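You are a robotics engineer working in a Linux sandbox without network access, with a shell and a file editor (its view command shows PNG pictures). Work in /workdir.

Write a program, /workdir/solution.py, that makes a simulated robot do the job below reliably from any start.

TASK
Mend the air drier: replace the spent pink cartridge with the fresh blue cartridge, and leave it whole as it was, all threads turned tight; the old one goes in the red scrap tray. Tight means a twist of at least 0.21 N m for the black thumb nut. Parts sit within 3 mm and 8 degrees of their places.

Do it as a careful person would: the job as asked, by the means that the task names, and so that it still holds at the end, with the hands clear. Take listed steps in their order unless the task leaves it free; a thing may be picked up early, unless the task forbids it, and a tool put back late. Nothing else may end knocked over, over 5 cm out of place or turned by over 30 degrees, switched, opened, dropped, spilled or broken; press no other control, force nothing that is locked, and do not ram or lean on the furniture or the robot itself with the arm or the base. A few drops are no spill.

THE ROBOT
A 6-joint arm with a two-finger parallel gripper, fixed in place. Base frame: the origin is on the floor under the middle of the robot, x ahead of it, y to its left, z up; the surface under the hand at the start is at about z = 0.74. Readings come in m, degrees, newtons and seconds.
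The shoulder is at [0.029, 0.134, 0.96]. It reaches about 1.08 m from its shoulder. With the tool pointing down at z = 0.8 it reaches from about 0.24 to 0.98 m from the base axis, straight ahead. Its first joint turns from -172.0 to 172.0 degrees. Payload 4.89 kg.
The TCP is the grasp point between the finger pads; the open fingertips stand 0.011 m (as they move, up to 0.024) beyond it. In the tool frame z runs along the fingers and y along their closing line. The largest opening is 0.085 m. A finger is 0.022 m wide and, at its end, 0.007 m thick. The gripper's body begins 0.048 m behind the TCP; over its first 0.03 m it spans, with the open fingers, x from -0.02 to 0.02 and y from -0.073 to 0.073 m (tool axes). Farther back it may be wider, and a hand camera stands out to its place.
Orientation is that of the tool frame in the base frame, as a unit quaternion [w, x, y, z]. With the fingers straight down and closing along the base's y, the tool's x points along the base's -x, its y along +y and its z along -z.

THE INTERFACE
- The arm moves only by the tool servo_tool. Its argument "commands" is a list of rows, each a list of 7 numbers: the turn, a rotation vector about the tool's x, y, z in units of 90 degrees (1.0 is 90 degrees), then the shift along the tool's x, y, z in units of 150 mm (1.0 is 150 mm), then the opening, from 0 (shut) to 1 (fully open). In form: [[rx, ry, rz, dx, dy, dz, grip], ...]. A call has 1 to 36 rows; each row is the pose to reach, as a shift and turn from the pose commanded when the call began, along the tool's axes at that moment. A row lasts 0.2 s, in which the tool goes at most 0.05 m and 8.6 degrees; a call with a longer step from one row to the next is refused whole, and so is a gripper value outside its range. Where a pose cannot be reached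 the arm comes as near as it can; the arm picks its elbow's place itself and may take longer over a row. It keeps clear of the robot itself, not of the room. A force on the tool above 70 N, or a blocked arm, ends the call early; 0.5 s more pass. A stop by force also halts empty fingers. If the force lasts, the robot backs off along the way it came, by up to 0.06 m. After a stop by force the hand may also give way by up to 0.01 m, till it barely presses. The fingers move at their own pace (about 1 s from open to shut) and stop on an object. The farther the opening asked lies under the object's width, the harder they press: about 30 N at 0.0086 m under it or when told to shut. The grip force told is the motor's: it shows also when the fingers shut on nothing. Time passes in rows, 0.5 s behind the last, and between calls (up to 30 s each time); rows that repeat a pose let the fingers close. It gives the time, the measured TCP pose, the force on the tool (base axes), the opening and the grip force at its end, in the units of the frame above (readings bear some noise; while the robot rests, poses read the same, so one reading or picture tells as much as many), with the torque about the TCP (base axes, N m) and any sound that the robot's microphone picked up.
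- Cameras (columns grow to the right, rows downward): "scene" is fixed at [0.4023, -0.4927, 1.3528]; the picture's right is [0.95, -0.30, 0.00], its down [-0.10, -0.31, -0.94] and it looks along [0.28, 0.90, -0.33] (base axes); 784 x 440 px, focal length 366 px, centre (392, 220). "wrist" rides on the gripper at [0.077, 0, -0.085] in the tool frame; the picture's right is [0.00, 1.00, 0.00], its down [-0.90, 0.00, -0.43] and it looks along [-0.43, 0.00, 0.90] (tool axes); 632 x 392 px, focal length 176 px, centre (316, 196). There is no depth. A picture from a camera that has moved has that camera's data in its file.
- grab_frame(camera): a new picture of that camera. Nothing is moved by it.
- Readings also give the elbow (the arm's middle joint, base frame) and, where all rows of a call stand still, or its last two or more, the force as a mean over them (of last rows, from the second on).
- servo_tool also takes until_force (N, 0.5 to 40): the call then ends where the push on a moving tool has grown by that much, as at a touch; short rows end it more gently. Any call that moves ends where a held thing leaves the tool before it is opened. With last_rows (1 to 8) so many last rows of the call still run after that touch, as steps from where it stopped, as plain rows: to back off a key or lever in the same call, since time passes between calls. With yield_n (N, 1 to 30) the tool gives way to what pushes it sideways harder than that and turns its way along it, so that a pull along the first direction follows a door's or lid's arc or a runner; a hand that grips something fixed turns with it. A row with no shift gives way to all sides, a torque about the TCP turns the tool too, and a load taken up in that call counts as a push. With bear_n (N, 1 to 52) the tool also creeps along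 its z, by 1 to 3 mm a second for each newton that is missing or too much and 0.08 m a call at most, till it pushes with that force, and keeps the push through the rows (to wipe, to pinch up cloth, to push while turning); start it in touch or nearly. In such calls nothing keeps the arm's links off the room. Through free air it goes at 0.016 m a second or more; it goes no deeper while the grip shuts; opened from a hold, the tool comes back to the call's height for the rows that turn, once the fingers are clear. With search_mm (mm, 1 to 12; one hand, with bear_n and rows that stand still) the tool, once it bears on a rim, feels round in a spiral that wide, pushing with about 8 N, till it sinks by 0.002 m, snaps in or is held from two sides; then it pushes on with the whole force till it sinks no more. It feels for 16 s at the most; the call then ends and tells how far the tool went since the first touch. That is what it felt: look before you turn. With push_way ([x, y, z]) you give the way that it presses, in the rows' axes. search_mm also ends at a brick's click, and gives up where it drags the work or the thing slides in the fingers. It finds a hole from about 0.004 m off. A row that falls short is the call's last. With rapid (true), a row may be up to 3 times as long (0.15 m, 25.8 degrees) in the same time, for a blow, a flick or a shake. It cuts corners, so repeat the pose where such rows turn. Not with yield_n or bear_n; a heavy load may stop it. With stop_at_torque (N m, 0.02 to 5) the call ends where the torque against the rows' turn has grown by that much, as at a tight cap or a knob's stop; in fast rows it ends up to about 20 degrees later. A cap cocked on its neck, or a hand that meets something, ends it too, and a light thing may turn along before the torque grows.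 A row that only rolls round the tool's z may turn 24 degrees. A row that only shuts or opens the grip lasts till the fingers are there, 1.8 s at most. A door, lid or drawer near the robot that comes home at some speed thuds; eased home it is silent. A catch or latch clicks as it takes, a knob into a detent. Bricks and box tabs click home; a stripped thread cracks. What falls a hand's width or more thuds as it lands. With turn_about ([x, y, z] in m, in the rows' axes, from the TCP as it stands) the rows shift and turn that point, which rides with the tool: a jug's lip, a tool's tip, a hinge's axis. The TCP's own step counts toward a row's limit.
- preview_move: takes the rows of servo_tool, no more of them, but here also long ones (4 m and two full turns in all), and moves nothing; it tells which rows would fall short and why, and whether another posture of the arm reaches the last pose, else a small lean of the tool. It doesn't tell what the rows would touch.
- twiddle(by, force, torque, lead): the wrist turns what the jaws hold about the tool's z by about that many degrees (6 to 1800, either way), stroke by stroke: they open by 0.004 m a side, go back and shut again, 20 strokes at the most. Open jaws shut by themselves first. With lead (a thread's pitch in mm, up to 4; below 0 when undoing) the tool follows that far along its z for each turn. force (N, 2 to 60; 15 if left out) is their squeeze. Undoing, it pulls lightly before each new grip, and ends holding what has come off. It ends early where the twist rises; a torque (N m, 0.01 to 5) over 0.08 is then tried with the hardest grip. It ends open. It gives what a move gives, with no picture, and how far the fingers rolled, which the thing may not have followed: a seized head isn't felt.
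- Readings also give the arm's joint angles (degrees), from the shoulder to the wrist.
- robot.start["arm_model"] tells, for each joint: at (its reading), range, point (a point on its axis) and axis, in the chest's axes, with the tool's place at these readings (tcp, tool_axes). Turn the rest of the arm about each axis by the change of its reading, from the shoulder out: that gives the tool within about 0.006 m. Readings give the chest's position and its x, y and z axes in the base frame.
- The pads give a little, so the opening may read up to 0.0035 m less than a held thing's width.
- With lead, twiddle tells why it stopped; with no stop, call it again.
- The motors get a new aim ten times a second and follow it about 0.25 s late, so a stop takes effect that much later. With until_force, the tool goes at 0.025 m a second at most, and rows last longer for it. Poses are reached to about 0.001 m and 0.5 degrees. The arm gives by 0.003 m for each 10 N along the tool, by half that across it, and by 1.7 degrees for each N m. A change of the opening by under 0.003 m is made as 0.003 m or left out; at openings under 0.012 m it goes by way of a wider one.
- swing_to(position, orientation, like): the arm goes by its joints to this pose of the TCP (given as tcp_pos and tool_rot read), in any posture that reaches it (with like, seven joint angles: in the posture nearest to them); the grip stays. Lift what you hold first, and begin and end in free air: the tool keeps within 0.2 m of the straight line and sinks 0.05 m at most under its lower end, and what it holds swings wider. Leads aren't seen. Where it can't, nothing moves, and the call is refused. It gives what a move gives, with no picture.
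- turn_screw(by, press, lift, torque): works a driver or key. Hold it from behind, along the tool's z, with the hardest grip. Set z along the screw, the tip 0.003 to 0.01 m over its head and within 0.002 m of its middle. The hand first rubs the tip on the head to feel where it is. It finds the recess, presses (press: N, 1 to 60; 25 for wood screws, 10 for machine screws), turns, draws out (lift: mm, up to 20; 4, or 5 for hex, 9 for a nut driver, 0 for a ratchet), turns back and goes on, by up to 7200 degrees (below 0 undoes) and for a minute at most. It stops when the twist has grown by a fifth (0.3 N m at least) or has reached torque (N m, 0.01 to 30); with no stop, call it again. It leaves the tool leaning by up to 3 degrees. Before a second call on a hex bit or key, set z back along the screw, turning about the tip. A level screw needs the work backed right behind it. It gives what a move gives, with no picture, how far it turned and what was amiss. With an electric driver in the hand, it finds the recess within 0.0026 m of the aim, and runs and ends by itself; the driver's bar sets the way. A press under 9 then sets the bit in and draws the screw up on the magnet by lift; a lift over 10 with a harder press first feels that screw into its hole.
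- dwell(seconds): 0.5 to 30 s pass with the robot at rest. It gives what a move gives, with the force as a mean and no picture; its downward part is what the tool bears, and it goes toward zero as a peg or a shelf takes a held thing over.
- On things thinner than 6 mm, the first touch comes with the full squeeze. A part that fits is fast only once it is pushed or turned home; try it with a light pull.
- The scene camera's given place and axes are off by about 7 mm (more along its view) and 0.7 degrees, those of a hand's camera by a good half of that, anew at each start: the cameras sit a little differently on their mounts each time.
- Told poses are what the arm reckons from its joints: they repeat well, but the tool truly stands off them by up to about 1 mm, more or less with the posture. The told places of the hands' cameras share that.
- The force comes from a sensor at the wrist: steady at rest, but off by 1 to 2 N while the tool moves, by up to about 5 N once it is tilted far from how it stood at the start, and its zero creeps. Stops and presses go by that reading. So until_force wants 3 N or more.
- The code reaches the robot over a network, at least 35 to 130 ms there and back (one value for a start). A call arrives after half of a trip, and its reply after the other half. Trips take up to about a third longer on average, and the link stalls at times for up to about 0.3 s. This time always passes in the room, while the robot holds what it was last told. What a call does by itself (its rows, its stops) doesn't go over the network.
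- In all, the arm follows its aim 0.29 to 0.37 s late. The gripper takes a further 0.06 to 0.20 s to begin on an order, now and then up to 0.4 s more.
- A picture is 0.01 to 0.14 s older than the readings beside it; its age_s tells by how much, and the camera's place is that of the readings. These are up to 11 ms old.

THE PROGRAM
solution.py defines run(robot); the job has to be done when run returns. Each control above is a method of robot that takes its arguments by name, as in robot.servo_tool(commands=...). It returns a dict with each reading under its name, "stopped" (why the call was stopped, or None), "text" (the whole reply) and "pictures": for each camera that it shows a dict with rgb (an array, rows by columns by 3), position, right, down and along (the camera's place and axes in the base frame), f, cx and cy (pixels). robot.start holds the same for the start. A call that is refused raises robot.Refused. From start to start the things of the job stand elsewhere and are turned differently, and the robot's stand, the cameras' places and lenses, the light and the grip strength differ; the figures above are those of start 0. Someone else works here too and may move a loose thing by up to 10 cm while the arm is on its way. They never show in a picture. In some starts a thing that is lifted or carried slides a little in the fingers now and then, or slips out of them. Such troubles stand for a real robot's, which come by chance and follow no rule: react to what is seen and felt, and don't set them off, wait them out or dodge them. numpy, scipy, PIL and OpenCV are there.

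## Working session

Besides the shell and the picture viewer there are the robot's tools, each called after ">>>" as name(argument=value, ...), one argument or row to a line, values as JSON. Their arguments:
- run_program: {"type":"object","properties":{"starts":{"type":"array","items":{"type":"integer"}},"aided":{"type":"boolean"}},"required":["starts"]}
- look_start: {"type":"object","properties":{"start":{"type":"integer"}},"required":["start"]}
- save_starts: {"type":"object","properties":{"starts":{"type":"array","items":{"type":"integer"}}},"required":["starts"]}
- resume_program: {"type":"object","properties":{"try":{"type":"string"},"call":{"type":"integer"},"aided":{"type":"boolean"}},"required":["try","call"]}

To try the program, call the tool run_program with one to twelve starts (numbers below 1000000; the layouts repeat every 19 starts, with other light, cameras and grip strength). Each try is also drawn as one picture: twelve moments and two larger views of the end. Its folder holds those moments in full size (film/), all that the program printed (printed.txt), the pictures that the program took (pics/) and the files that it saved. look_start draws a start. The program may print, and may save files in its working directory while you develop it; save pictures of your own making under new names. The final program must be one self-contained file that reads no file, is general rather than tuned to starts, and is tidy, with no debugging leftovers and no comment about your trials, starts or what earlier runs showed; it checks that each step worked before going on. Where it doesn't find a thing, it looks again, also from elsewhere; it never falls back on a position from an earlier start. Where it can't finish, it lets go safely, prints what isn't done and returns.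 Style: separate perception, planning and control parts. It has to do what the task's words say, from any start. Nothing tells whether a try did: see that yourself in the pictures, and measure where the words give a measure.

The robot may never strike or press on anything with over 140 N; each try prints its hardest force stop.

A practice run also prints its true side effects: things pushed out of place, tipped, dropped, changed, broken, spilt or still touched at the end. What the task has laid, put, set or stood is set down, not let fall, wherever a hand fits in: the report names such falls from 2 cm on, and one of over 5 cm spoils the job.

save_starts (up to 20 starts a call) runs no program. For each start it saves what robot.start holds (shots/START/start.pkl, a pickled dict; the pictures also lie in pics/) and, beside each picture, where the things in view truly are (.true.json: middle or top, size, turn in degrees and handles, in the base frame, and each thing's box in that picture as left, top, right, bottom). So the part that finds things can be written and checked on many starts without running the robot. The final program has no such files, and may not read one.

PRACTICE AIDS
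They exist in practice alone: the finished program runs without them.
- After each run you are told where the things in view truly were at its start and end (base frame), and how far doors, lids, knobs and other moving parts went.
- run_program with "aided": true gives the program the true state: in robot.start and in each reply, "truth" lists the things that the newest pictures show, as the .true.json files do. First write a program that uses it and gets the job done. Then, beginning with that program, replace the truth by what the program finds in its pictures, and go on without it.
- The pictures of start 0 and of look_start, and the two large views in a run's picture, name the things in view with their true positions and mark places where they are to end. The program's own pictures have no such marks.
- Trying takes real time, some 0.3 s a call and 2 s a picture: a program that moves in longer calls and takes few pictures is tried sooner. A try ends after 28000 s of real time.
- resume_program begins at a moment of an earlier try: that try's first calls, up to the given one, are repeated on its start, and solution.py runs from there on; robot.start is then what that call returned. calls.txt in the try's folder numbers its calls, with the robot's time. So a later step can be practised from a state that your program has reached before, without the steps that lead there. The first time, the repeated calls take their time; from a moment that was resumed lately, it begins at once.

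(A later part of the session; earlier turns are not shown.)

```bash
cd /workdir && cat src/c_percept2.py src/d_plan.py
```

```text
def bare_bench(view):
    """The pixels that show a plain grey surface."""
    grey = view.feature("light")
    level = cv2.medianBlur(np.clip(grey * 160, 0, 255).astype(np.uint8), 41) / 160
    slope = ndimage.gaussian_gradient_magnitude(grey, 1.0)
    return (np.abs(grey - level) < 0.12) & (slope < 0.018) & (grey > 0.5) & (view.feature("tint") < 0.1)


def map_bench(view, drier, cell=0.005):
    """A grid on the bench round the drier, and at each point the distance to the nearest rim or thing."""
    grid = level_grid(drier, 0.45, cell, drier[2])
    labels, _ = ndimage.label(ndimage.binary_opening(bare_bench(view), iterations=1))
    pixels = view.project(grid)
    patch = ndimage.map_coordinates(labels, [pixels[..., 1], pixels[..., 0]], order=0)
    beside = patch[(apart(grid, drier) < 0.15) & (patch > 0)]
    if not beside.size:
        return grid, np.zeros(patch.shape)
    free = patch == np.bincount(beside).argmax()
    specks, count = ndimage.label(~free)
    free |= (np.bincount(specks.ravel(), minlength=count + 1) < 6)[specks]
    return grid, ndimage.distance_transform_edt(np.pad(free, 1))[1:-1, 1:-1] * cell


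def find_leaflet(view, drier):
    """The two ends of the foot of the cream leaflet that leans behind the drier, and the way it leans."""
    grid = level_grid(drier, 0.45, 0.005, drier[2])
    r, g, b = (view.sample(channel, grid, 0) for channel in cv2.split(cv2.GaussianBlur(view.rgb, (0, 0), 1.5)))
    away = unit(at_height(drier - view.place, 0))
    warmth = (r + g - 2 * b) / (g + 0.01)
    plain = np.median(warmth[(g > 0.7) & (apart(grid, drier - 0.1 * away) < 0.12)])
    mask = (warmth > plain + 0.09) & (r - g < 0.2) & (g > 0.7) & ((grid - drier) @ away > -0.05)
    mask = ndimage.binary_opening(mask, iterations=2)
    labels, count = ndimage.label(ndimage.binary_dilation(mask, iterations=6))
    if not count:
        return None
    points = grid[mask & (labels == np.bincount(labels[mask]).argmax())]
    if len(points) < 300:
        return None
    hull = cv2.convexHull(points[:, :2].astype(np.float32))
    corners = [at_height(c, drier[2]) for c in cv2.approxPolyDP(hull, 0.012, True)[:, 0]]
    edges = []
    for start, end in zip(corners, corners[1:] + corners[:1]):
        inward = unit(np.cross(UP, end - start))
        inward *= np.sign((points.mean(axis=0) - start) @ inward)
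        edges.append((apart(start, end) * (inward @ away), start, end, inward))
    return max(edges, key=lambda edge: edge[0])[1:]


def find_tray(view, near, within, bench, hidden=None):
    """Middle and azimuth of the red tray, by matching its rim; hidden marks pixels to leave out."""
    cell = 0.004
    red = view.feature("red")
    votes = np.where(red > 0.45, 1.0, -1.0).astype(np.float32)
    if hidden is not None:
        votes[hidden] = 0
    grid = level_grid(near, within + 0.12, cell, bench + TRAY_RIM * 0.7)
    flat = view.sample(votes, grid, 0)
    offsets = level_grid((0, 0), 0.12, cell, 0)
    best = (0.0, None, 0.0)
    for angle in np.arange(0.0, 180, 5):
        beyond = (np.abs(offsets @ heading(np.array([angle, angle + 90])).T) - TRAY_SIZE / 2).max(axis=-1)
        inside, around = beyond < 0, (beyond > 0.004) & (beyond < 0.02)
        score = cv2.filter2D(flat, -1, (inside / inside.sum() - 0.5 * around / around.sum()).astype(np.float32))
        score[apart(grid, near) > within] = -1
        index = np.unravel_index(np.argmax(score), score.shape)
        if score[index] > best[0]:
            best = (score[index], at_height(grid[index], bench), angle)
    return best[1:] if best[0] > 0.6 else None


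# ----------------------------------------------------------------------------------------------
# Planning
# ----------------------------------------------------------------------------------------------

@dataclass(frozen=True)
class Pose:
    """A tool pose. With no tilt the tool points down and the camera stands behind it, seen along yaw;
    a tilt swings the fingers forward, about their closing line."""
    place: np.ndarray
    yaw: float
    tilt: float = 0.0
    roll: float = 0.0

    @classmethod
    def from_reading(cls, reading):
        w, x, y, z = reading["tool_rot"]
        turn = Rotation.from_quat([x, y, z, w]) * Rotation.from_euler("y", 180, degrees=True)
        yaw, pitch, roll = turn.as_euler("ZYX", degrees=True)
        unwound = reading["joint angles"][0] - reading["joint angles"][-1]
        return cls(np.array(reading["tcp_pos"], float), unwound + wrap(yaw - unwound), -pitch, roll)

    @property
    def angles(self):
        return np.array([self.yaw, self.tilt, self.roll])

    @cached_property
    def axes(self):
        return Rotation.from_euler("ZYX", self.angles * [1, -1, 1], degrees=True).as_matrix() * [-1, 1, -1]

    def shifted(self, shift):
        return replace(self, place=self.place + shift)

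    def at_height(self, z):
        return replace(self, place=at_height(self.place, z))

    def toward(self, other, share):
        return Pose(self.place + share * (other.place - self.place),
                    *(self.angles + share * (other.angles - self.angles)))

    def steps_to(self, other, stride, turn=8.0):
        """Evenly spaced poses up to the other one."""
        count = max(1, int(np.ceil(np.linalg.norm(other.place - self.place) / stride)),
                    int(np.ceil(np.linalg.norm(other.angles - self.angles) / turn)))
        return [self.toward(other, k / count) for k in range(1, count + 1)]


@dataclass(frozen=True)
class Grasp:
    """How a part sits in the hand: its top in the tool frame, and the tilt at which it is upright."""
    part: Part
    top: np.ndarray
    tilt: float

    @classmethod
    def of(cls, part, top, tool):
        return cls(part, tool.axes.T @ (top - tool.place), tool.tilt)

    @property
    def axis(self):
        """The part's upward axis in the tool frame."""
        return Pose(np.zeros(3), 0.0, self.tilt).axes.T @ UP

    def tool_for(self, foot, yaw):
        """The tool pose that stands the part upright on this point."""
        tool = Pose(foot + UP * self.part.height, yaw, self.tilt)
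        return tool.shifted(-tool.axes @ self.top)

    def foot(self, tool):
        return tool.place + tool.axes @ (self.top - self.axis * self.part.height)


class Reach:
    """Which poses the arm reaches in its present posture, from the link lengths of its model."""

    def __init__(self, start):
        model = start["arm_model"]
        point, axis = np.array(model["point"]), np.array(model["axis"])
        across = np.eye(3) - np.outer(axis[1], axis[1])
        self.origin = np.array(start["chest position"]) + at_height(point[0], point[1][2])
        self.length = sum(np.linalg.norm(across @ (point[a] - point[b])) for a, b in ((3, 1), (4, 3)))
        self.side = (point[6] - point[0]) @ axis[1]
        self.wrist = abs((point[6] - point[5]) @ axis[5])
        self.hand = abs((np.array(model["tcp"]) - point[5]) @ axis[6])

    def azimuth(self, point):
        """The first joint's angle with the wrist over this point: the yaw at which the last joint is at rest."""
        x, y = (point - self.origin)[:2]
        return np.degrees(np.arctan2(y, x) - np.arcsin(min(1.0, self.side / np.hypot(x, y))))

    def allows(self, pose):
        wrist = pose.place - self.hand * pose.axes[:, 2]
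        if apart(wrist, self.origin) < 0.28:
            return False
        azimuth = self.azimuth(wrist)
        normal = heading(azimuth + 90)
        link = unit(np.cross(pose.axes[:, 2], normal))
        span = np.linalg.norm(wrist - self.wrist * link - self.side * normal - self.origin)
        last = np.degrees(np.arctan2(-pose.axes[:, 1] @ link, pose.axes[:, 1] @ np.cross(link, pose.axes[:, 2])))
        last = pose.yaw - azimuth + wrap(last - pose.yaw + azimuth)
        return span < self.length - 0.005 and abs(last) < 168 and abs(azimuth) < 165


def hand_spheres(opening, grasp=None):
    """Spheres (x, y, z, radius) in the tool frame that cover the hand and what it holds."""
    half, tip = opening / 2, fingertip_reach(opening)
    spheres = [(0, 0, -0.11, 0.045), (0, 0, -0.16, 0.045), (0, 0, -0.21, 0.06), (0, 0, -0.075, 0.03),
               (0.085, 0, -0.098, 0.026), (0.055, 0, -0.112, 0.02), (-0.05, 0, -0.115, 0.028)]
    for side in (-1, 1):
        spheres += [(x, side * (half + 0.004), z, 0.005) for x in (-0.007, 0.007) for z in (tip - 0.005, tip - 0.018)]
        spheres += [(0, side * (half + 0.013), tip - 0.04, 0.016), (0, side * (half / 2 + 0.031), -0.06, 0.022)]
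    if grasp is not None:
        part, rim = grasp.part, min(0.008, grasp.part.height / 2)
        across = np.cross(grasp.axis, [0, 1, 0])
        for down in np.linspace(rim, part.height - rim, int(part.height / 0.03) + 1)[::-1]:
            for x, y, _ in heading(np.arange(0.0, 360, 45)) * (part.radius - rim):
                spheres.append((*(grasp.top - down * grasp.axis + x * across + [0, y, 0]), rim))
    return np.array(spheres)


class Scene:
    """What stands on the bench."""

    def __init__(self, reach, drier):
        self.reach = reach
        self.drier = drier
        self.stack = [SPENT, PAD, HOOD, NUT]
        self.loose = {}
        self.tray = self.leaflet = self.grid = self.room = None

    def obstacles(self, without=()):
        """Upright cylinders (x, y, radius, top) that cover the things, save those named."""
        bench = self.drier[2]
        posts = [(self.drier, BLOCK_RADIUS, bench + BLOCK_TOP)]
        if "stack" not in without:
            posts += [(self.drier, 0.004, bench + ROD_TOP), (self.drier, 0.021, bench + SPENT.seat)]
            posts += [(self.drier, part.radius, bench + part.seat + part.height) for part in self.stack]
        posts += [(foot, part.radius, foot[2] + part.height) for part, foot in self.loose.items()
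                  if part not in without]
        if self.tray is not None:
            middle, angle = self.tray
            sides = heading(np.array([angle, angle + 90])) * TRAY_SIZE[:, None] / 2
            for share in np.linspace(-1, 1, 13):
                posts += [(middle + share * a + sign * b, 0.006, bench + TRAY_RIM)
                          for a, b in (sides, sides[::-1]) for sign in (-1, 1)]
        if self.leaflet is not None:
            start, end, lean = self.leaflet
            unseen = max(0.0, LEAFLET_WIDTH - apart(start, end))
            for along in np.arange(-unseen, apart(start, end) + unseen, 0.02):
                posts += [(start + along * unit(end - start) + depth * lean, 0.012, bench + LEAFLET_SLOPE * depth)
                          for depth in np.arange(0.01, 0.15, 0.02)]
        return np.array([(place[0], place[1], radius, top) for place, radius, top in posts])

    def clearance(self, poses, spheres, obstacles):
        """The least gap between the spheres at these poses and the obstacles; -1 out of reach."""
        if not all(self.reach.allows(pose) for pose in poses):
            return -1.0
        centres = np.array([pose.place + spheres[:, :3] @ pose.axes.T for pose in poses])[:, :, None]
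        beside = np.maximum(apart(centres, obstacles) - obstacles[:, 2], 0)
        above = np.maximum(centres[..., 2] - obstacles[:, 3], 0)
        return float((np.hypot(beside, above) - spheres[:, 3:]).min())

    def route(self, start, goal, spheres):
        """Waypoints of the lowest up, across and down path that keeps clear of everything."""
        obstacles = self.obstacles()
        best = (0.002, None)
        low, high = sorted([start.place[2], goal.place[2]])
        levels = [(start.place[2], goal.place[2])] if apart(start.place, goal.place) < 0.3 else []
        levels += [(z, z) for z in np.arange(high, max(high, self.drier[2] + 0.33) + 0.001, 0.015)]
        levels += [(z, z) for z in np.arange(low, high, 0.03)[::-1]]
        for first, second in levels:
            lifted, lowered = start.at_height(first), goal.at_height(second)
            gap = self.clearance([lifted, *lifted.steps_to(lowered, 0.015)], spheres, obstacles)
            ends = self.clearance([start, goal], spheres, obstacles)
            if gap > min(0.018, ends - 0.001) and gap > 0:
                return [lifted, lowered, goal]
            best = max(best, (gap, [lifted, lowered, goal]), key=lambda option: option[0])
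        if best[1] is None:
            raise Setback("there is no clear way for the hand")
        return best[1]

    def best_stance(self, point, poses_for, spheres, tilts=(0.0,), without=()):
        """The yaw and tilt, as near to rest as may be, at which poses_for(yaw, tilt) are all clear."""
        obstacles, rest = self.obstacles(without), self.reach.azimuth(point)
        stances = [(abs(turn) / 15 + abs(tilt) / 2.5, rest + turn, tilt)
                   for turn in range(-165, 166, 15) for tilt in tilts]
        best = (np.inf, None)
        for effort, yaw, tilt in sorted(stances):
            if effort >= best[0]:
                break
            gap = self.clearance(poses_for(yaw, tilt), spheres, obstacles)
            if gap > 0.003:
                best = min(best, (effort + 1200 * max(0.0, 0.02 - gap), (yaw, tilt)), key=lambda option: option[0])
        if best[1] is None:
            raise Setback("the hand cannot get there")
        return best[1]

    def parking_place(self, part):
        """A free place on the bench near the drier, with room round it for the hand."""
        room = self.room.copy()
        spacing = np.full(room.shape, 0.15)
        for foot in self.loose.values():
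            spacing = np.minimum(spacing, apart(self.grid, foot))
        if self.tray is not None:
            room = np.minimum(room, apart(self.grid, self.tray[0]) - 0.1)
        away = apart(self.grid, self.drier)
        stretch = apart(self.grid, self.reach.origin)
        cost = away + 4 * (0.15 - spacing) + 4 * np.maximum(0.14 - away, 0) + 4 * np.maximum(0.085 - room, 0)
        cost[(room < part.radius + 0.02) | (spacing < 0.08) | (stretch > 0.84) | (stretch < 0.4)] = np.inf
        if not np.isfinite(cost.min()):
            raise Setback(f"there is no room on the bench for the {part.name}")
        return self.grid[np.unravel_index(np.argmin(cost), cost.shape)].copy()
```

```bash
cd /workdir && cat src/e_control.py src/z_dev.py
```

```text
# ----------------------------------------------------------------------------------------------
# Control
# ----------------------------------------------------------------------------------------------

class Arm:
    """Moves of the tool to poses in the base frame."""

    def __init__(self, robot):
        self.robot = robot
        self.reading = robot.start
        self.aim = self.pose
        self.opening = min(robot.start["grip_width"], MAX_OPENING)

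    @property
    def pose(self):
        return Pose.from_reading(self.reading)

    @property
    def width(self):
        return self.reading["grip_width"]

    def _row(self, pose):
        turn = Rotation.from_matrix(self.aim.axes.T @ pose.axes).as_rotvec(degrees=True) / 90
        shift = self.aim.axes.T @ (pose.place - self.aim.place) / 0.15
        return [float(value) for value in (*turn, *shift, self.opening / MAX_OPENING)]

    def _follow(self, poses, **options):
        """Go through the poses; true if nothing stopped the tool."""
        for first in range(0, len(poses), 36):
            chunk = poses[first:first + 36]
            self.reading = self.robot.servo_tool(commands=[self._row(pose) for pose in chunk], **options)
            if self.reading["stopped"] or "bear_n" in options:
                self.aim = self.pose
                return False
            self.aim = chunk[-1]
        if np.linalg.norm(self.pose.place - self.aim.place) < 0.002:
            self.aim = self.aim.toward(self.pose, 0.3)
        return True

    def move(self, *waypoints, stride=0.035):
        poses = [self.aim]
        for waypoint in waypoints:
            if np.linalg.norm(np.append(waypoint.place - poses[-1].place, (waypoint.angles - poses[-1].angles) / 1000)) > 1e-5:
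                poses += poses[-1].steps_to(waypoint, stride) + [waypoint]
        return self._follow(poses[1:] or poses)

    def feel(self, goal, force=4.0, stride=0.004):
        """Go slowly toward the goal; true if the tool met something on the way."""
        return not self._follow(self.aim.steps_to(goal, stride), until_force=force)

    def grip(self, opening):
        self.opening = min(opening, MAX_OPENING)
        self._follow([self.aim] * 2)

    def search(self, push):
        """Press down on a rim and feel round for the hole."""
        way = [float(value) for value in self.aim.axes.T @ -UP]
        self._follow([self.aim] * 3, bear_n=push, search_mm=6, push_way=way)

    def twiddle(self, **options):
        self.reading = self.robot.twiddle(**options)
        self.aim = self.pose
        self.opening = 0.0 if self.reading["finger_force"] > 3 else min(self.width, MAX_OPENING)
        return self.reading


class Job:
    """The steps of the repair."""

    def __init__(self, robot):
        self.robot = robot
        self.arm = Arm(robot)
        self.reach = Reach(robot.start)
        self.camera = HandCamera()
        self.scene = None
        self.grasp = None

    # Looking

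    def look(self):
        return self.camera.view(self.robot.grab_frame(camera="wrist")["pictures"]["wrist"], self.arm.pose)

    def overview_pose(self, point):
        """A high pose from which the camera has the bench round this point in view."""
        yaw = self.reach.azimuth(point)
        pose = Pose(at_height(point, NOMINAL_BENCH + 0.36) - 0.14 * heading(yaw), yaw)
        for _ in range(30):
            if self.reach.allows(pose):
                return pose
            pose = pose.shifted(0.02 * heading(yaw) * np.sign(0.55 - apart(pose.place, self.reach.origin)))
        raise Setback("the hand cannot get over that place")

    def spot_drier(self):
        """Find the drier; gives the top of its nut and the overview that shows it."""
        def sightings():
            yield [View(picture) for picture in self.robot.start["pictures"].values()]
            for azimuth in (0.0, -50.0, -100.0, 50.0, 100.0):
                self.swing_over(0.75 * heading(azimuth))
                yield [self.look(), View(self.robot.grab_frame(camera="scene")["pictures"]["scene"])]

        for views in sightings():
            for guess in find_driers(views, NOMINAL_BENCH):
                self.swing_over(guess)
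                view = self.look()
                for foot in find_driers([view], NOMINAL_BENCH)[:1]:
                    for top, _ in find_tops(view, NUT, foot, 0.045, NOMINAL_BENCH + DRIER_TOP)[:1]:
                        return top, view
        raise Setback("the drier was not found")

    def swing_over(self, point):
        goal = self.overview_pose(point)
        stops = max(1, int(abs(goal.yaw - self.reach.azimuth(self.arm.aim.place)) / 45))
        way = [self.arm.aim.toward(goal, k / (stops + 1)) for k in range(1, stops + 1)] if stops > 1 else []
        for k, pose in enumerate(way):
            out = at_height(pose.place - self.reach.origin, 0)
            way[k] = pose.shifted(unit(out) * max(0.0, 0.5 - np.linalg.norm(out)))
        self.arm.move(*way, goal)

    def survey(self):
        """Find the drier, calibrate the camera on its nut and map the bench."""
        top, overview = self.spot_drier()
        shots = [(overview, self.arm.pose, top)]
        rest = self.reach.azimuth(top)
        for rise, turn, ahead in ((0.095, 0, -0.02), (0.035, 100, 0.077), (0.035, 160, 0), (0.035, -90, 0),
                                  (0.035, 0, 0)):
            pose = Pose(top + UP * rise + ahead * heading(rest + turn), rest + turn)
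            if self.reach.allows(pose):
                self.arm.move(pose)
                view = self.look()
                shots += [(view, self.arm.pose, seen) for seen, _ in find_tops(view, NUT, top, 0.025, top[2])[:1]]
        top, _ = self.camera.calibrate(shots, top)
        top = at_height(top, self.touch_nut(top))
        top, fit = self.camera.calibrate(shots, top)
        if np.sum(fit > 0.5) < 4:
            raise Setback("the thumb nut was not seen clearly")
        self.scene = scene = Scene(self.reach, top - UP * DRIER_TOP)
        views = [view for view, _, _ in shots]
        scene.grid, scene.room = map_bench(overview, scene.drier)
        scene.leaflet = find_leaflet(views[1], scene.drier)
        for view in views:
            if scene.tray is None:
                scene.tray = find_tray(view, scene.drier, 0.5, scene.drier[2])
            if FRESH not in scene.loose:
                self.sight(view, FRESH, scene.drier, 0.45)

    def touch_nut(self, top):
        """The height of the nut's top, felt with the shut fingers."""
        over = Pose(top + UP * 0.045, self.reach.azimuth(top))
        self.arm.move(over)
        self.arm.grip(0.0)
        if not self.arm.feel(over.shifted(-UP * 0.04), stride=0.003):
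            raise Setback("the thumb nut is not where it was seen")
        height = self.arm.pose.place[2] - fingertip_reach(0.0)
        self.arm.move(over)
        return height

    def sight(self, view, part, near, within):
        """Note where the part stands, if the view shows it."""
        floor = self.scene.drier[2]
        for top, _ in find_tops(view, part, near, within, floor + part.height):
            top, share = refine_top(view, part, top)
            if share > 0.72:
                self.scene.loose[part] = at_height(top, floor)
                return True
        return False

    def refresh(self):
        """Look, and note where the loose things are now; gives those that were seen."""
        view = self.look()
        return [part for part, foot in list(self.scene.loose.items())
                if part is not SPENT and self.sight(view, part, foot, 0.13)]

    # Moving

    def spheres(self):
        return hand_spheres(self.arm.width, self.grasp)

    def travel(self, goal):
        self.arm.move(*self.scene.route(self.arm.aim, goal, self.spheres()))
        self.check_hold()

    def check_hold(self):
        if self.grasp is not None and not self.holds(self.grasp.part):
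            part, self.grasp = self.grasp.part, None
            raise Setback(f"the {part.name} has left the fingers")

    def holds(self, part):
        least = part.squeeze + 0.0007 if part.squeeze else 2 * part.radius - 0.005
        return least < self.arm.width < 2 * part.radius + 0.004 and self.arm.reading["finger_force"] > 1.5

    def take(self, part, top, pose):
        """From above, close the open fingers on the part."""
        self.arm.move(pose.shifted(UP * (top[2] + 0.03 - pose.place[2])), stride=0.02)
        if self.arm.feel(pose, force=5.0):
            self.arm.move(self.arm.aim.shifted(UP * 0.04))
            raise Setback(f"the fingers met something on the way to the {part.name}")
        self.arm.grip(part.squeeze)
        if not self.holds(part):
            self.release(part)
            raise Setback(f"the fingers missed the {part.name}")
        self.grasp = Grasp.of(part, top, self.arm.aim)
        self.grasp = replace(self.grasp, top=self.grasp.top * [1, 0, 1])

    def release(self, part):
        """Open the fingers and lift them clear of the part."""
        self.arm.grip(2 * part.radius + 0.02)
        self.grasp = None
        self.arm.move(self.arm.aim.shifted(UP * (part.depth + 0.055)), stride=0.02)

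    def grip_pose(self, part, top, yaw, tilt):
        return Pose(top - UP * part.depth, yaw, tilt)

    # Steps

    def unscrew(self):
        top = self.scene.drier + UP * DRIER_TOP
        pose = self.grip_pose(NUT, top, self.reach.azimuth(top), 0.0).shifted(UP * 0.001)
        self.travel(pose.shifted(UP * 0.035))
        self.arm.grip(0.05)
        self.arm.feel(pose)
        for _ in range(6):
            self.arm.twiddle(by=-1800, force=20, lead=-THREAD_PITCH_MM)
            if self.holds(NUT):
                break
        else:
            raise Setback("the thumb nut does not come off")
        self.grasp = Grasp.of(NUT, at_height(self.arm.aim.place, top[2] - NUT.height + 0.013 + NUT.height), self.arm.aim)
        self.scene.stack.remove(NUT)
        self.arm.move(self.arm.aim.shifted(UP * 0.02), stride=0.005)
        self.check_hold()

    def take_off(self, part):
        """Grip the topmost part of the stack and draw it off the rod."""
        drier = self.scene.drier
        top = drier + UP * (part.seat + part.height)
        lift = ROD_TOP + 0.012 - part.seat
        opening = 2 * part.radius + 0.02

        def poses(yaw, tilt):
            pose = self.grip_pose(part, top, yaw, tilt)
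            return [pose, pose.shifted(UP * lift)]

        stance = self.scene.best_stance(drier, poses, hand_spheres(opening), (0.0, 10.0, 20.0), without=["stack"])
        pose, lifted = poses(*stance)
        self.travel(pose.at_height(drier[2] + ROD_TOP + 0.045))
        self.arm.grip(opening)
        self.take(part, top, pose)
        self.scene.stack.remove(part)
        self.arm.move(lifted, stride=0.015)
        self.check_hold()

    def set_down(self, foot, yaw):
        """Stand the held part on this point and let go."""
        part = self.grasp.part
        self.travel(self.grasp.tool_for(foot + UP * 0.015, yaw))
        self.arm.feel(self.grasp.tool_for(foot - UP * 0.008, yaw), stride=0.003)
        self.check_hold()
        self.scene.loose[part] = at_height(self.grasp.foot(self.arm.aim), foot[2])
        self.release(part)

    def standing_yaw(self, foot, rise, without=()):
        """A yaw at which the hand has room to stand the held part on this point and to let go."""
        def poses(yaw, _):
            return [self.grasp.tool_for(foot + UP * z, yaw) for z in np.linspace(0, rise, 4)]

        opened = hand_spheres(2 * self.grasp.part.radius + 0.02)
        return self.scene.best_stance(foot, poses, opened, without=without)[0]

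    def park(self):
        self.refresh()
        foot = self.scene.parking_place(self.grasp.part)
        self.set_down(foot, self.standing_yaw(foot, 0.08))

    def scrap(self):
        """Stand the held part in the tray."""
        bench = self.scene.drier[2]
        foot = self.scene.tray[0] + UP * TRAY_FLOOR
        yaw = self.standing_yaw(foot, 0.08)
        self.travel(self.grasp.tool_for(foot + UP * 0.07, yaw).shifted(0.03 * heading(yaw)))
        self.scene.tray = find_tray(self.look(), foot, 0.15, bench) or self.scene.tray
        foot = self.scene.tray[0] + UP * TRAY_FLOOR
        self.set_down(foot, self.standing_yaw(foot, 0.08))

    def fetch(self, part):
        """Pick the part up from the bench."""
        opening = 2 * part.radius + 0.028
        self.refresh()
        self.arm.grip(opening)
        for _ in range(4):
            foot = self.scene.loose[part]
            top = foot + UP * part.height

            def poses(yaw, tilt):
                pose = self.grip_pose(part, top, yaw, tilt)
                return [pose, pose.at_height(top[2] + 0.055)]

            tilts = (0.0, 10.0, -10.0, 20.0, -20.0, 30.0, -30.0) if part.depth > 0 else (0.0,)
            yaw, tilt = self.scene.best_stance(foot, poses, hand_spheres(opening), tilts, without=[part])
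            self.travel(poses(yaw, tilt)[1])
            if part in self.refresh() and apart(self.scene.loose[part], foot) < 0.008:
                break
        else:
            raise Setback(f"the {part.name} was not found")
        top = self.scene.loose[part] + UP * part.height
        self.take(part, top, self.grip_pose(part, top, yaw, tilt))
        del self.scene.loose[part]
        self.arm.move(self.arm.aim.shifted(UP * 0.025), stride=0.01)
        self.check_hold()

    def slide_on(self, stop):
        """Lower the held part over the rod till its foot is this high over the bench."""
        drier, part = self.scene.drier, self.grasp.part
        yaw = self.standing_yaw(drier + UP * stop, ROD_TOP + 0.012 - stop, without=["stack"])
        self.travel(self.grasp.tool_for(drier + UP * (ROD_TOP + 0.012), yaw))
        self.look()
        for _ in range(5):
            gap = self.grasp.foot(self.arm.aim)[2] - drier[2] - stop
            self.arm.feel(self.arm.aim.shifted(-UP * (gap + 0.005)))
            self.check_hold()
            if self.grasp.foot(self.arm.aim)[2] - drier[2] - stop < 0.0025:
                return
            self.arm.search(3.0 if part is PAD else 5.0)
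            self.check_hold()
        raise Setback(f"the {part.name} does not go onto the rod")

    def put_on(self, part):
        self.fetch(part)
        self.slide_on(part.seat)
        self.scene.stack.append(part)
        self.arm.grip(2 * part.radius + 0.02)
        self.grasp = None
        self.arm.move(self.arm.aim.at_height(self.scene.drier[2] + ROD_TOP + 0.045), stride=0.02)

    def screw_on(self):
        self.fetch(NUT)
        self.slide_on(ROD_TOP - 0.006)
        self.scene.stack.append(NUT)
        self.grasp = None
        for _ in range(6):
            if self.arm.twiddle(by=1800, force=15, lead=THREAD_PITCH_MM, torque=TIGHT_TORQUE)["stopped"]:
                break
        self.arm.move(self.arm.aim.shifted(UP * 0.04), stride=0.02)
        top = self.scene.drier + UP * DRIER_TOP
        if abs(self.touch_nut(top) - top[2]) > 0.0015:
            raise Setback("the thumb nut is not home")

    def mend(self):
        self.survey()
        self.unscrew()
        self.park()
        for part in (HOOD, PAD):
            self.take_off(part)
            self.park()
        self.take_off(SPENT)
        self.scrap()
        for part in (FRESH, PAD, HOOD):
            self.put_on(part)
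        self.screw_on()
        self.arm.move(self.overview_pose(self.scene.drier))


def run(robot):
    job = Job(robot)
    try:
        job.mend()
        print("The drier is mended.")
    except (Setback, robot.Refused) as trouble:
        print(f"Not finished: {trouble}.")


# ---- development logger ----
import pickle as _pickle, time as _time, traceback as _tb, inspect as _inspect
_log = open("dev.txt", "w")
_shots = []
def _say(*a):
    _log.write(" ".join(str(x) for x in a) + "\n"); _log.flush()
_SHORT = {"black thumb nut": "nut", "clear drier hood": "hood", "felt pad": "pad", "spent pink cartridge": "pink", "fresh blue cartridge": "blue", "red bowl seal": "seal", "red scrap tray": "tray"}
class _Robot:
    def __init__(s, r):
        s._r = r; s.start = r.start; s.Refused = r.Refused; s.n = 0; s.job = None; s.last = r.start; s.tr = set()
    def __getattr__(s, name):
        f = getattr(s._r, name)
        def call(**k):
            where = ">".join(x.function for x in _inspect.stack(0)[1:9][::-1] if x.function not in ("_follow", "run", "mend", "_core_run", "call", "wrapped") and "solution" in x.filename + "solution")
            where = ">".join(where.split(">")[-5:])
            try:
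                r = f(**k)
            except Exception as e:
                _say("REFUSED", where, name, e); raise
            s.n += 1
            if name == "grab_frame":
                j = s.job
                p = r["pictures"][k["camera"]]
                _shots.append(dict(n=s.n, where=where, cam=k["camera"], pic={a: (cv2.imencode(".png", b)[1] if a == "rgb" else b) for a, b in p.items()}, reading={a: b for a, b in s.last.items() if a != "pictures"}, corr=j.camera.correction.copy(), truth=r.get("truth"),
                                   grasp=j.grasp and (j.grasp.part.name, j.grasp.top, j.grasp.tilt), drier=j.scene and j.scene.drier))
                _say(s.n, where, "PIC", k["camera"])
            elif "tcp_pos" in r:
                s.last = r
                P = Pose.from_reading(r)
                extra = [l for l in r["text"].split("\n") if not l.startswith(("t:", "tcp_pos", "tool_rot", "ft_force", "mean force", "moment", "grip_width", "finger_force", "joint", "elbow", "chest"))]
                extra = " | ".join(extra).replace("the force on the tool changed by as much as was asked; the commanded pose now lies on the row's line, as far along as the tool got", "TOUCH")
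                _say(s.n, f"t={r['t']}", where, r["tcp_pos"], np.round(P.angles, 1), "F", r.get("mean force", r["ft_force"]), "w", r["grip_width"], r["finger_force"], extra)
            if r.get("truth"):
                now = [(_SHORT[t["name"]], tuple(t["centre"]), t.get("tilt")) for t in r["truth"] if t["name"] in _SHORT]
                new = [x for x in now if x not in s.tr]
                s.tr = set(now) | {x for x in s.tr if x[0] not in [y[0] for y in now]}
                if new: _say("      T", new)
            return r
        return call
_core_run = run
def run(robot):
    r = _Robot(robot)
    init = Job.__init__
    def wrapped(self, rb):
        r.job = self; init(self, rb)
    Job.__init__ = wrapped
    sinit = Setback.__init__
    def sw(self, *a):
        _say("SETBACK", *a); sinit(self, *a)
    Setback.__init__ = sw
    try:
        _core_run(r)
    except Exception:
        _say(_tb.format_exc()); raise
    finally:
        j = r.job
        if j.scene: _say("drier", j.scene.drier, "corr", j.camera.correction, "cpu", _time.process_time())
        _pickle.dump(_shots, open("shots.pkl", "wb"))
```

>>> run_program(
  starts=[0,1,2,5],
  aided=true,
)

```text
start 0: the program ran to its end; ended at 578 s after 123 calls; force stops 0; side effects: none; picture: runs/008_start0/film.png
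truly, at the start (base frame, m): red bowl seal middle [0.668, 0.41, 0.77], turned -90.0 degrees; fresh blue cartridge middle [0.562, 0.534, 0.782], turned 79.0 degrees; clear drier hood middle [0.668, 0.41, 0.828], turned -90.0 degrees; black thumb nut middle [0.668, 0.41, 0.895], turned -90.0 degrees; spent pink cartridge middle [0.668, 0.41, 0.828], turned -90.0 degrees; drier scrap top [0.688, 0.12, 0.744], turned -87.0 degrees
truly, at the end (base frame, m): red bowl seal middle [0.668, 0.41, 0.77], turned -90.0 degrees; felt pad middle [0.668, 0.41, 0.781], turned -90.0 degrees; fresh blue cartridge middle [0.668, 0.41, 0.828], turned 66.0 degrees; clear drier hood middle [0.669, 0.41, 0.828], turned -90.0 degrees; black thumb nut middle [0.668, 0.41, 0.895], turned -147.0 degrees; spent pink cartridge middle [0.688, 0.122, 0.786], turned -114.0 degrees; drier scrap top [0.688, 0.12, 0.744], turned -87.0 degrees; leaflet middle [0.87, 0.489, 0.873], turned -85.0 degrees; red scrap tray middle [0.688, 0.12, 0.755], turned -87.0 degrees
The drier is mended.

start 1: the program ran to its end; ended at 280 s after 45 calls; force stops 0; side effects: none; picture: runs/008_start1/film.png
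truly, at the start (base frame, m): red bowl seal middle [0.798, -0.218, 0.77], turned -135.0 degrees; felt pad middle [0.798, -0.218, 0.781], turned -135.0 degrees; fresh blue cartridge middle [0.698, -0.264, 0.782], turned -25.0 degrees; felt pad middle [0.798, -0.218, 0.874], turned -135.0 degrees; clear drier hood middle [0.798, -0.218, 0.828], turned -135.0 degrees; black thumb nut middle [0.798, -0.218, 0.895], turned -135.0 degrees; spent pink cartridge middle [0.798, -0.218, 0.828], turned -135.0 degrees; drier scrap top [0.607, -0.437, 0.744], turned -132.0 degrees; red scrap tray middle [0.607, -0.437, 0.755], turned -132.0 degrees
truly, at the end (base frame, m): red bowl seal middle [0.798, -0.218, 0.77], turned -135.0 degrees; felt pad middle [0.798, -0.218, 0.781], turned -135.0 degrees; fresh blue cartridge middle [0.698, -0.264, 0.782], turned -25.0 degrees; felt pad middle [0.798, -0.218, 0.874], turned -135.0 degrees; clear drier hood middle [0.838, -0.052, 0.797], turned -123.0 degrees; black thumb nut middle [0.697, -0.108, 0.75], turned -129.0 degrees; spent pink cartridge middle [0.798, -0.218, 0.828], turned -135.0 degrees; drier scrap top [0.607, -0.437, 0.744], turned -132.0 degrees; leaflet middle [1.013, -0.332, 0.873], turned -149.0 degrees; red scrap tray middle [0.607, -0.437, 0.755], turned -132.0 degrees
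Not finished: the felt pad has left the fingers.

start 2: the program ran to its end; ended at 278 s after 45 calls; force stops 0; side effects: none; picture: runs/008_start2/film.png
truly, at the start (base frame, m): red bowl seal middle [0.618, 0.41, 0.77], turned -90.0 degrees; fresh blue cartridge middle [0.582, 0.551, 0.782], turned 160.0 degrees; clear drier hood middle [0.618, 0.41, 0.828], turned -90.0 degrees; black thumb nut middle [0.618, 0.41, 0.895], turned -90.0 degrees; spent pink cartridge middle [0.618, 0.41, 0.828], turned -90.0 degrees; drier scrap top [0.638, 0.12, 0.744], turned -87.0 degrees
truly, at the end (base frame, m): red bowl seal middle [0.618, 0.41, 0.77], turned -90.0 degrees; felt pad middle [0.618, 0.41, 0.781], turned -90.0 degrees; fresh blue cartridge middle [0.582, 0.551, 0.782], turned 160.0 degrees; felt pad middle [0.618, 0.41, 0.874], turned -88.0 degrees; clear drier hood middle [0.443, 0.515, 0.797], turned -74.0 degrees; black thumb nut middle [0.473, 0.375, 0.75], turned -88.0 degrees; spent pink cartridge middle [0.618, 0.41, 0.828], turned -90.0 degrees; drier scrap top [0.638, 0.12, 0.744], turned -87.0 degrees; leaflet middle [0.876, 0.355, 0.873], turned -83.0 degrees; red scrap tray middle [0.638, 0.12, 0.755], turned -87.0 degrees
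Not finished: the felt pad has left the fingers.

start 5: the program ran to its end; ended at 281 s after 45 calls; force stops 0; side effects: none; picture: runs/008_start5/film.png
truly, at the start (base frame, m): red bowl seal middle [0.324, 0.762, 0.77], turned -45.0 degrees; fresh blue cartridge middle [0.109, 0.945, 0.782], turned 123.0 degrees; clear drier hood middle [0.324, 0.762, 0.828], turned -45.0 degrees; black thumb nut middle [0.324, 0.762, 0.895], turned -45.0 degrees; spent pink cartridge middle [0.324, 0.762, 0.828], turned -45.0 degrees; drier scrap top [0.543, 0.571, 0.744], turned -42.0 degrees
truly, at the end (base frame, m): red bowl seal middle [0.324, 0.762, 0.77], turned -45.0 degrees; felt pad middle [0.324, 0.762, 0.781], turned -45.0 degrees; fresh blue cartridge middle [0.109, 0.945, 0.782], turned 123.0 degrees; felt pad middle [0.324, 0.762, 0.874], turned -43.0 degrees; clear drier hood middle [0.159, 0.802, 0.797], turned -33.0 degrees; black thumb nut middle [0.218, 0.657, 0.75], turned -38.0 degrees; spent pink cartridge middle [0.324, 0.762, 0.828], turned -45.0 degrees; drier scrap top [0.543, 0.571, 0.744], turned -42.0 degrees; leaflet middle [0.436, 0.931, 0.873], turned -57.0 degrees; red scrap tray middle [0.543, 0.571, 0.755], turned -42.0 degrees
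Not finished: the felt pad has left the fingers.
```

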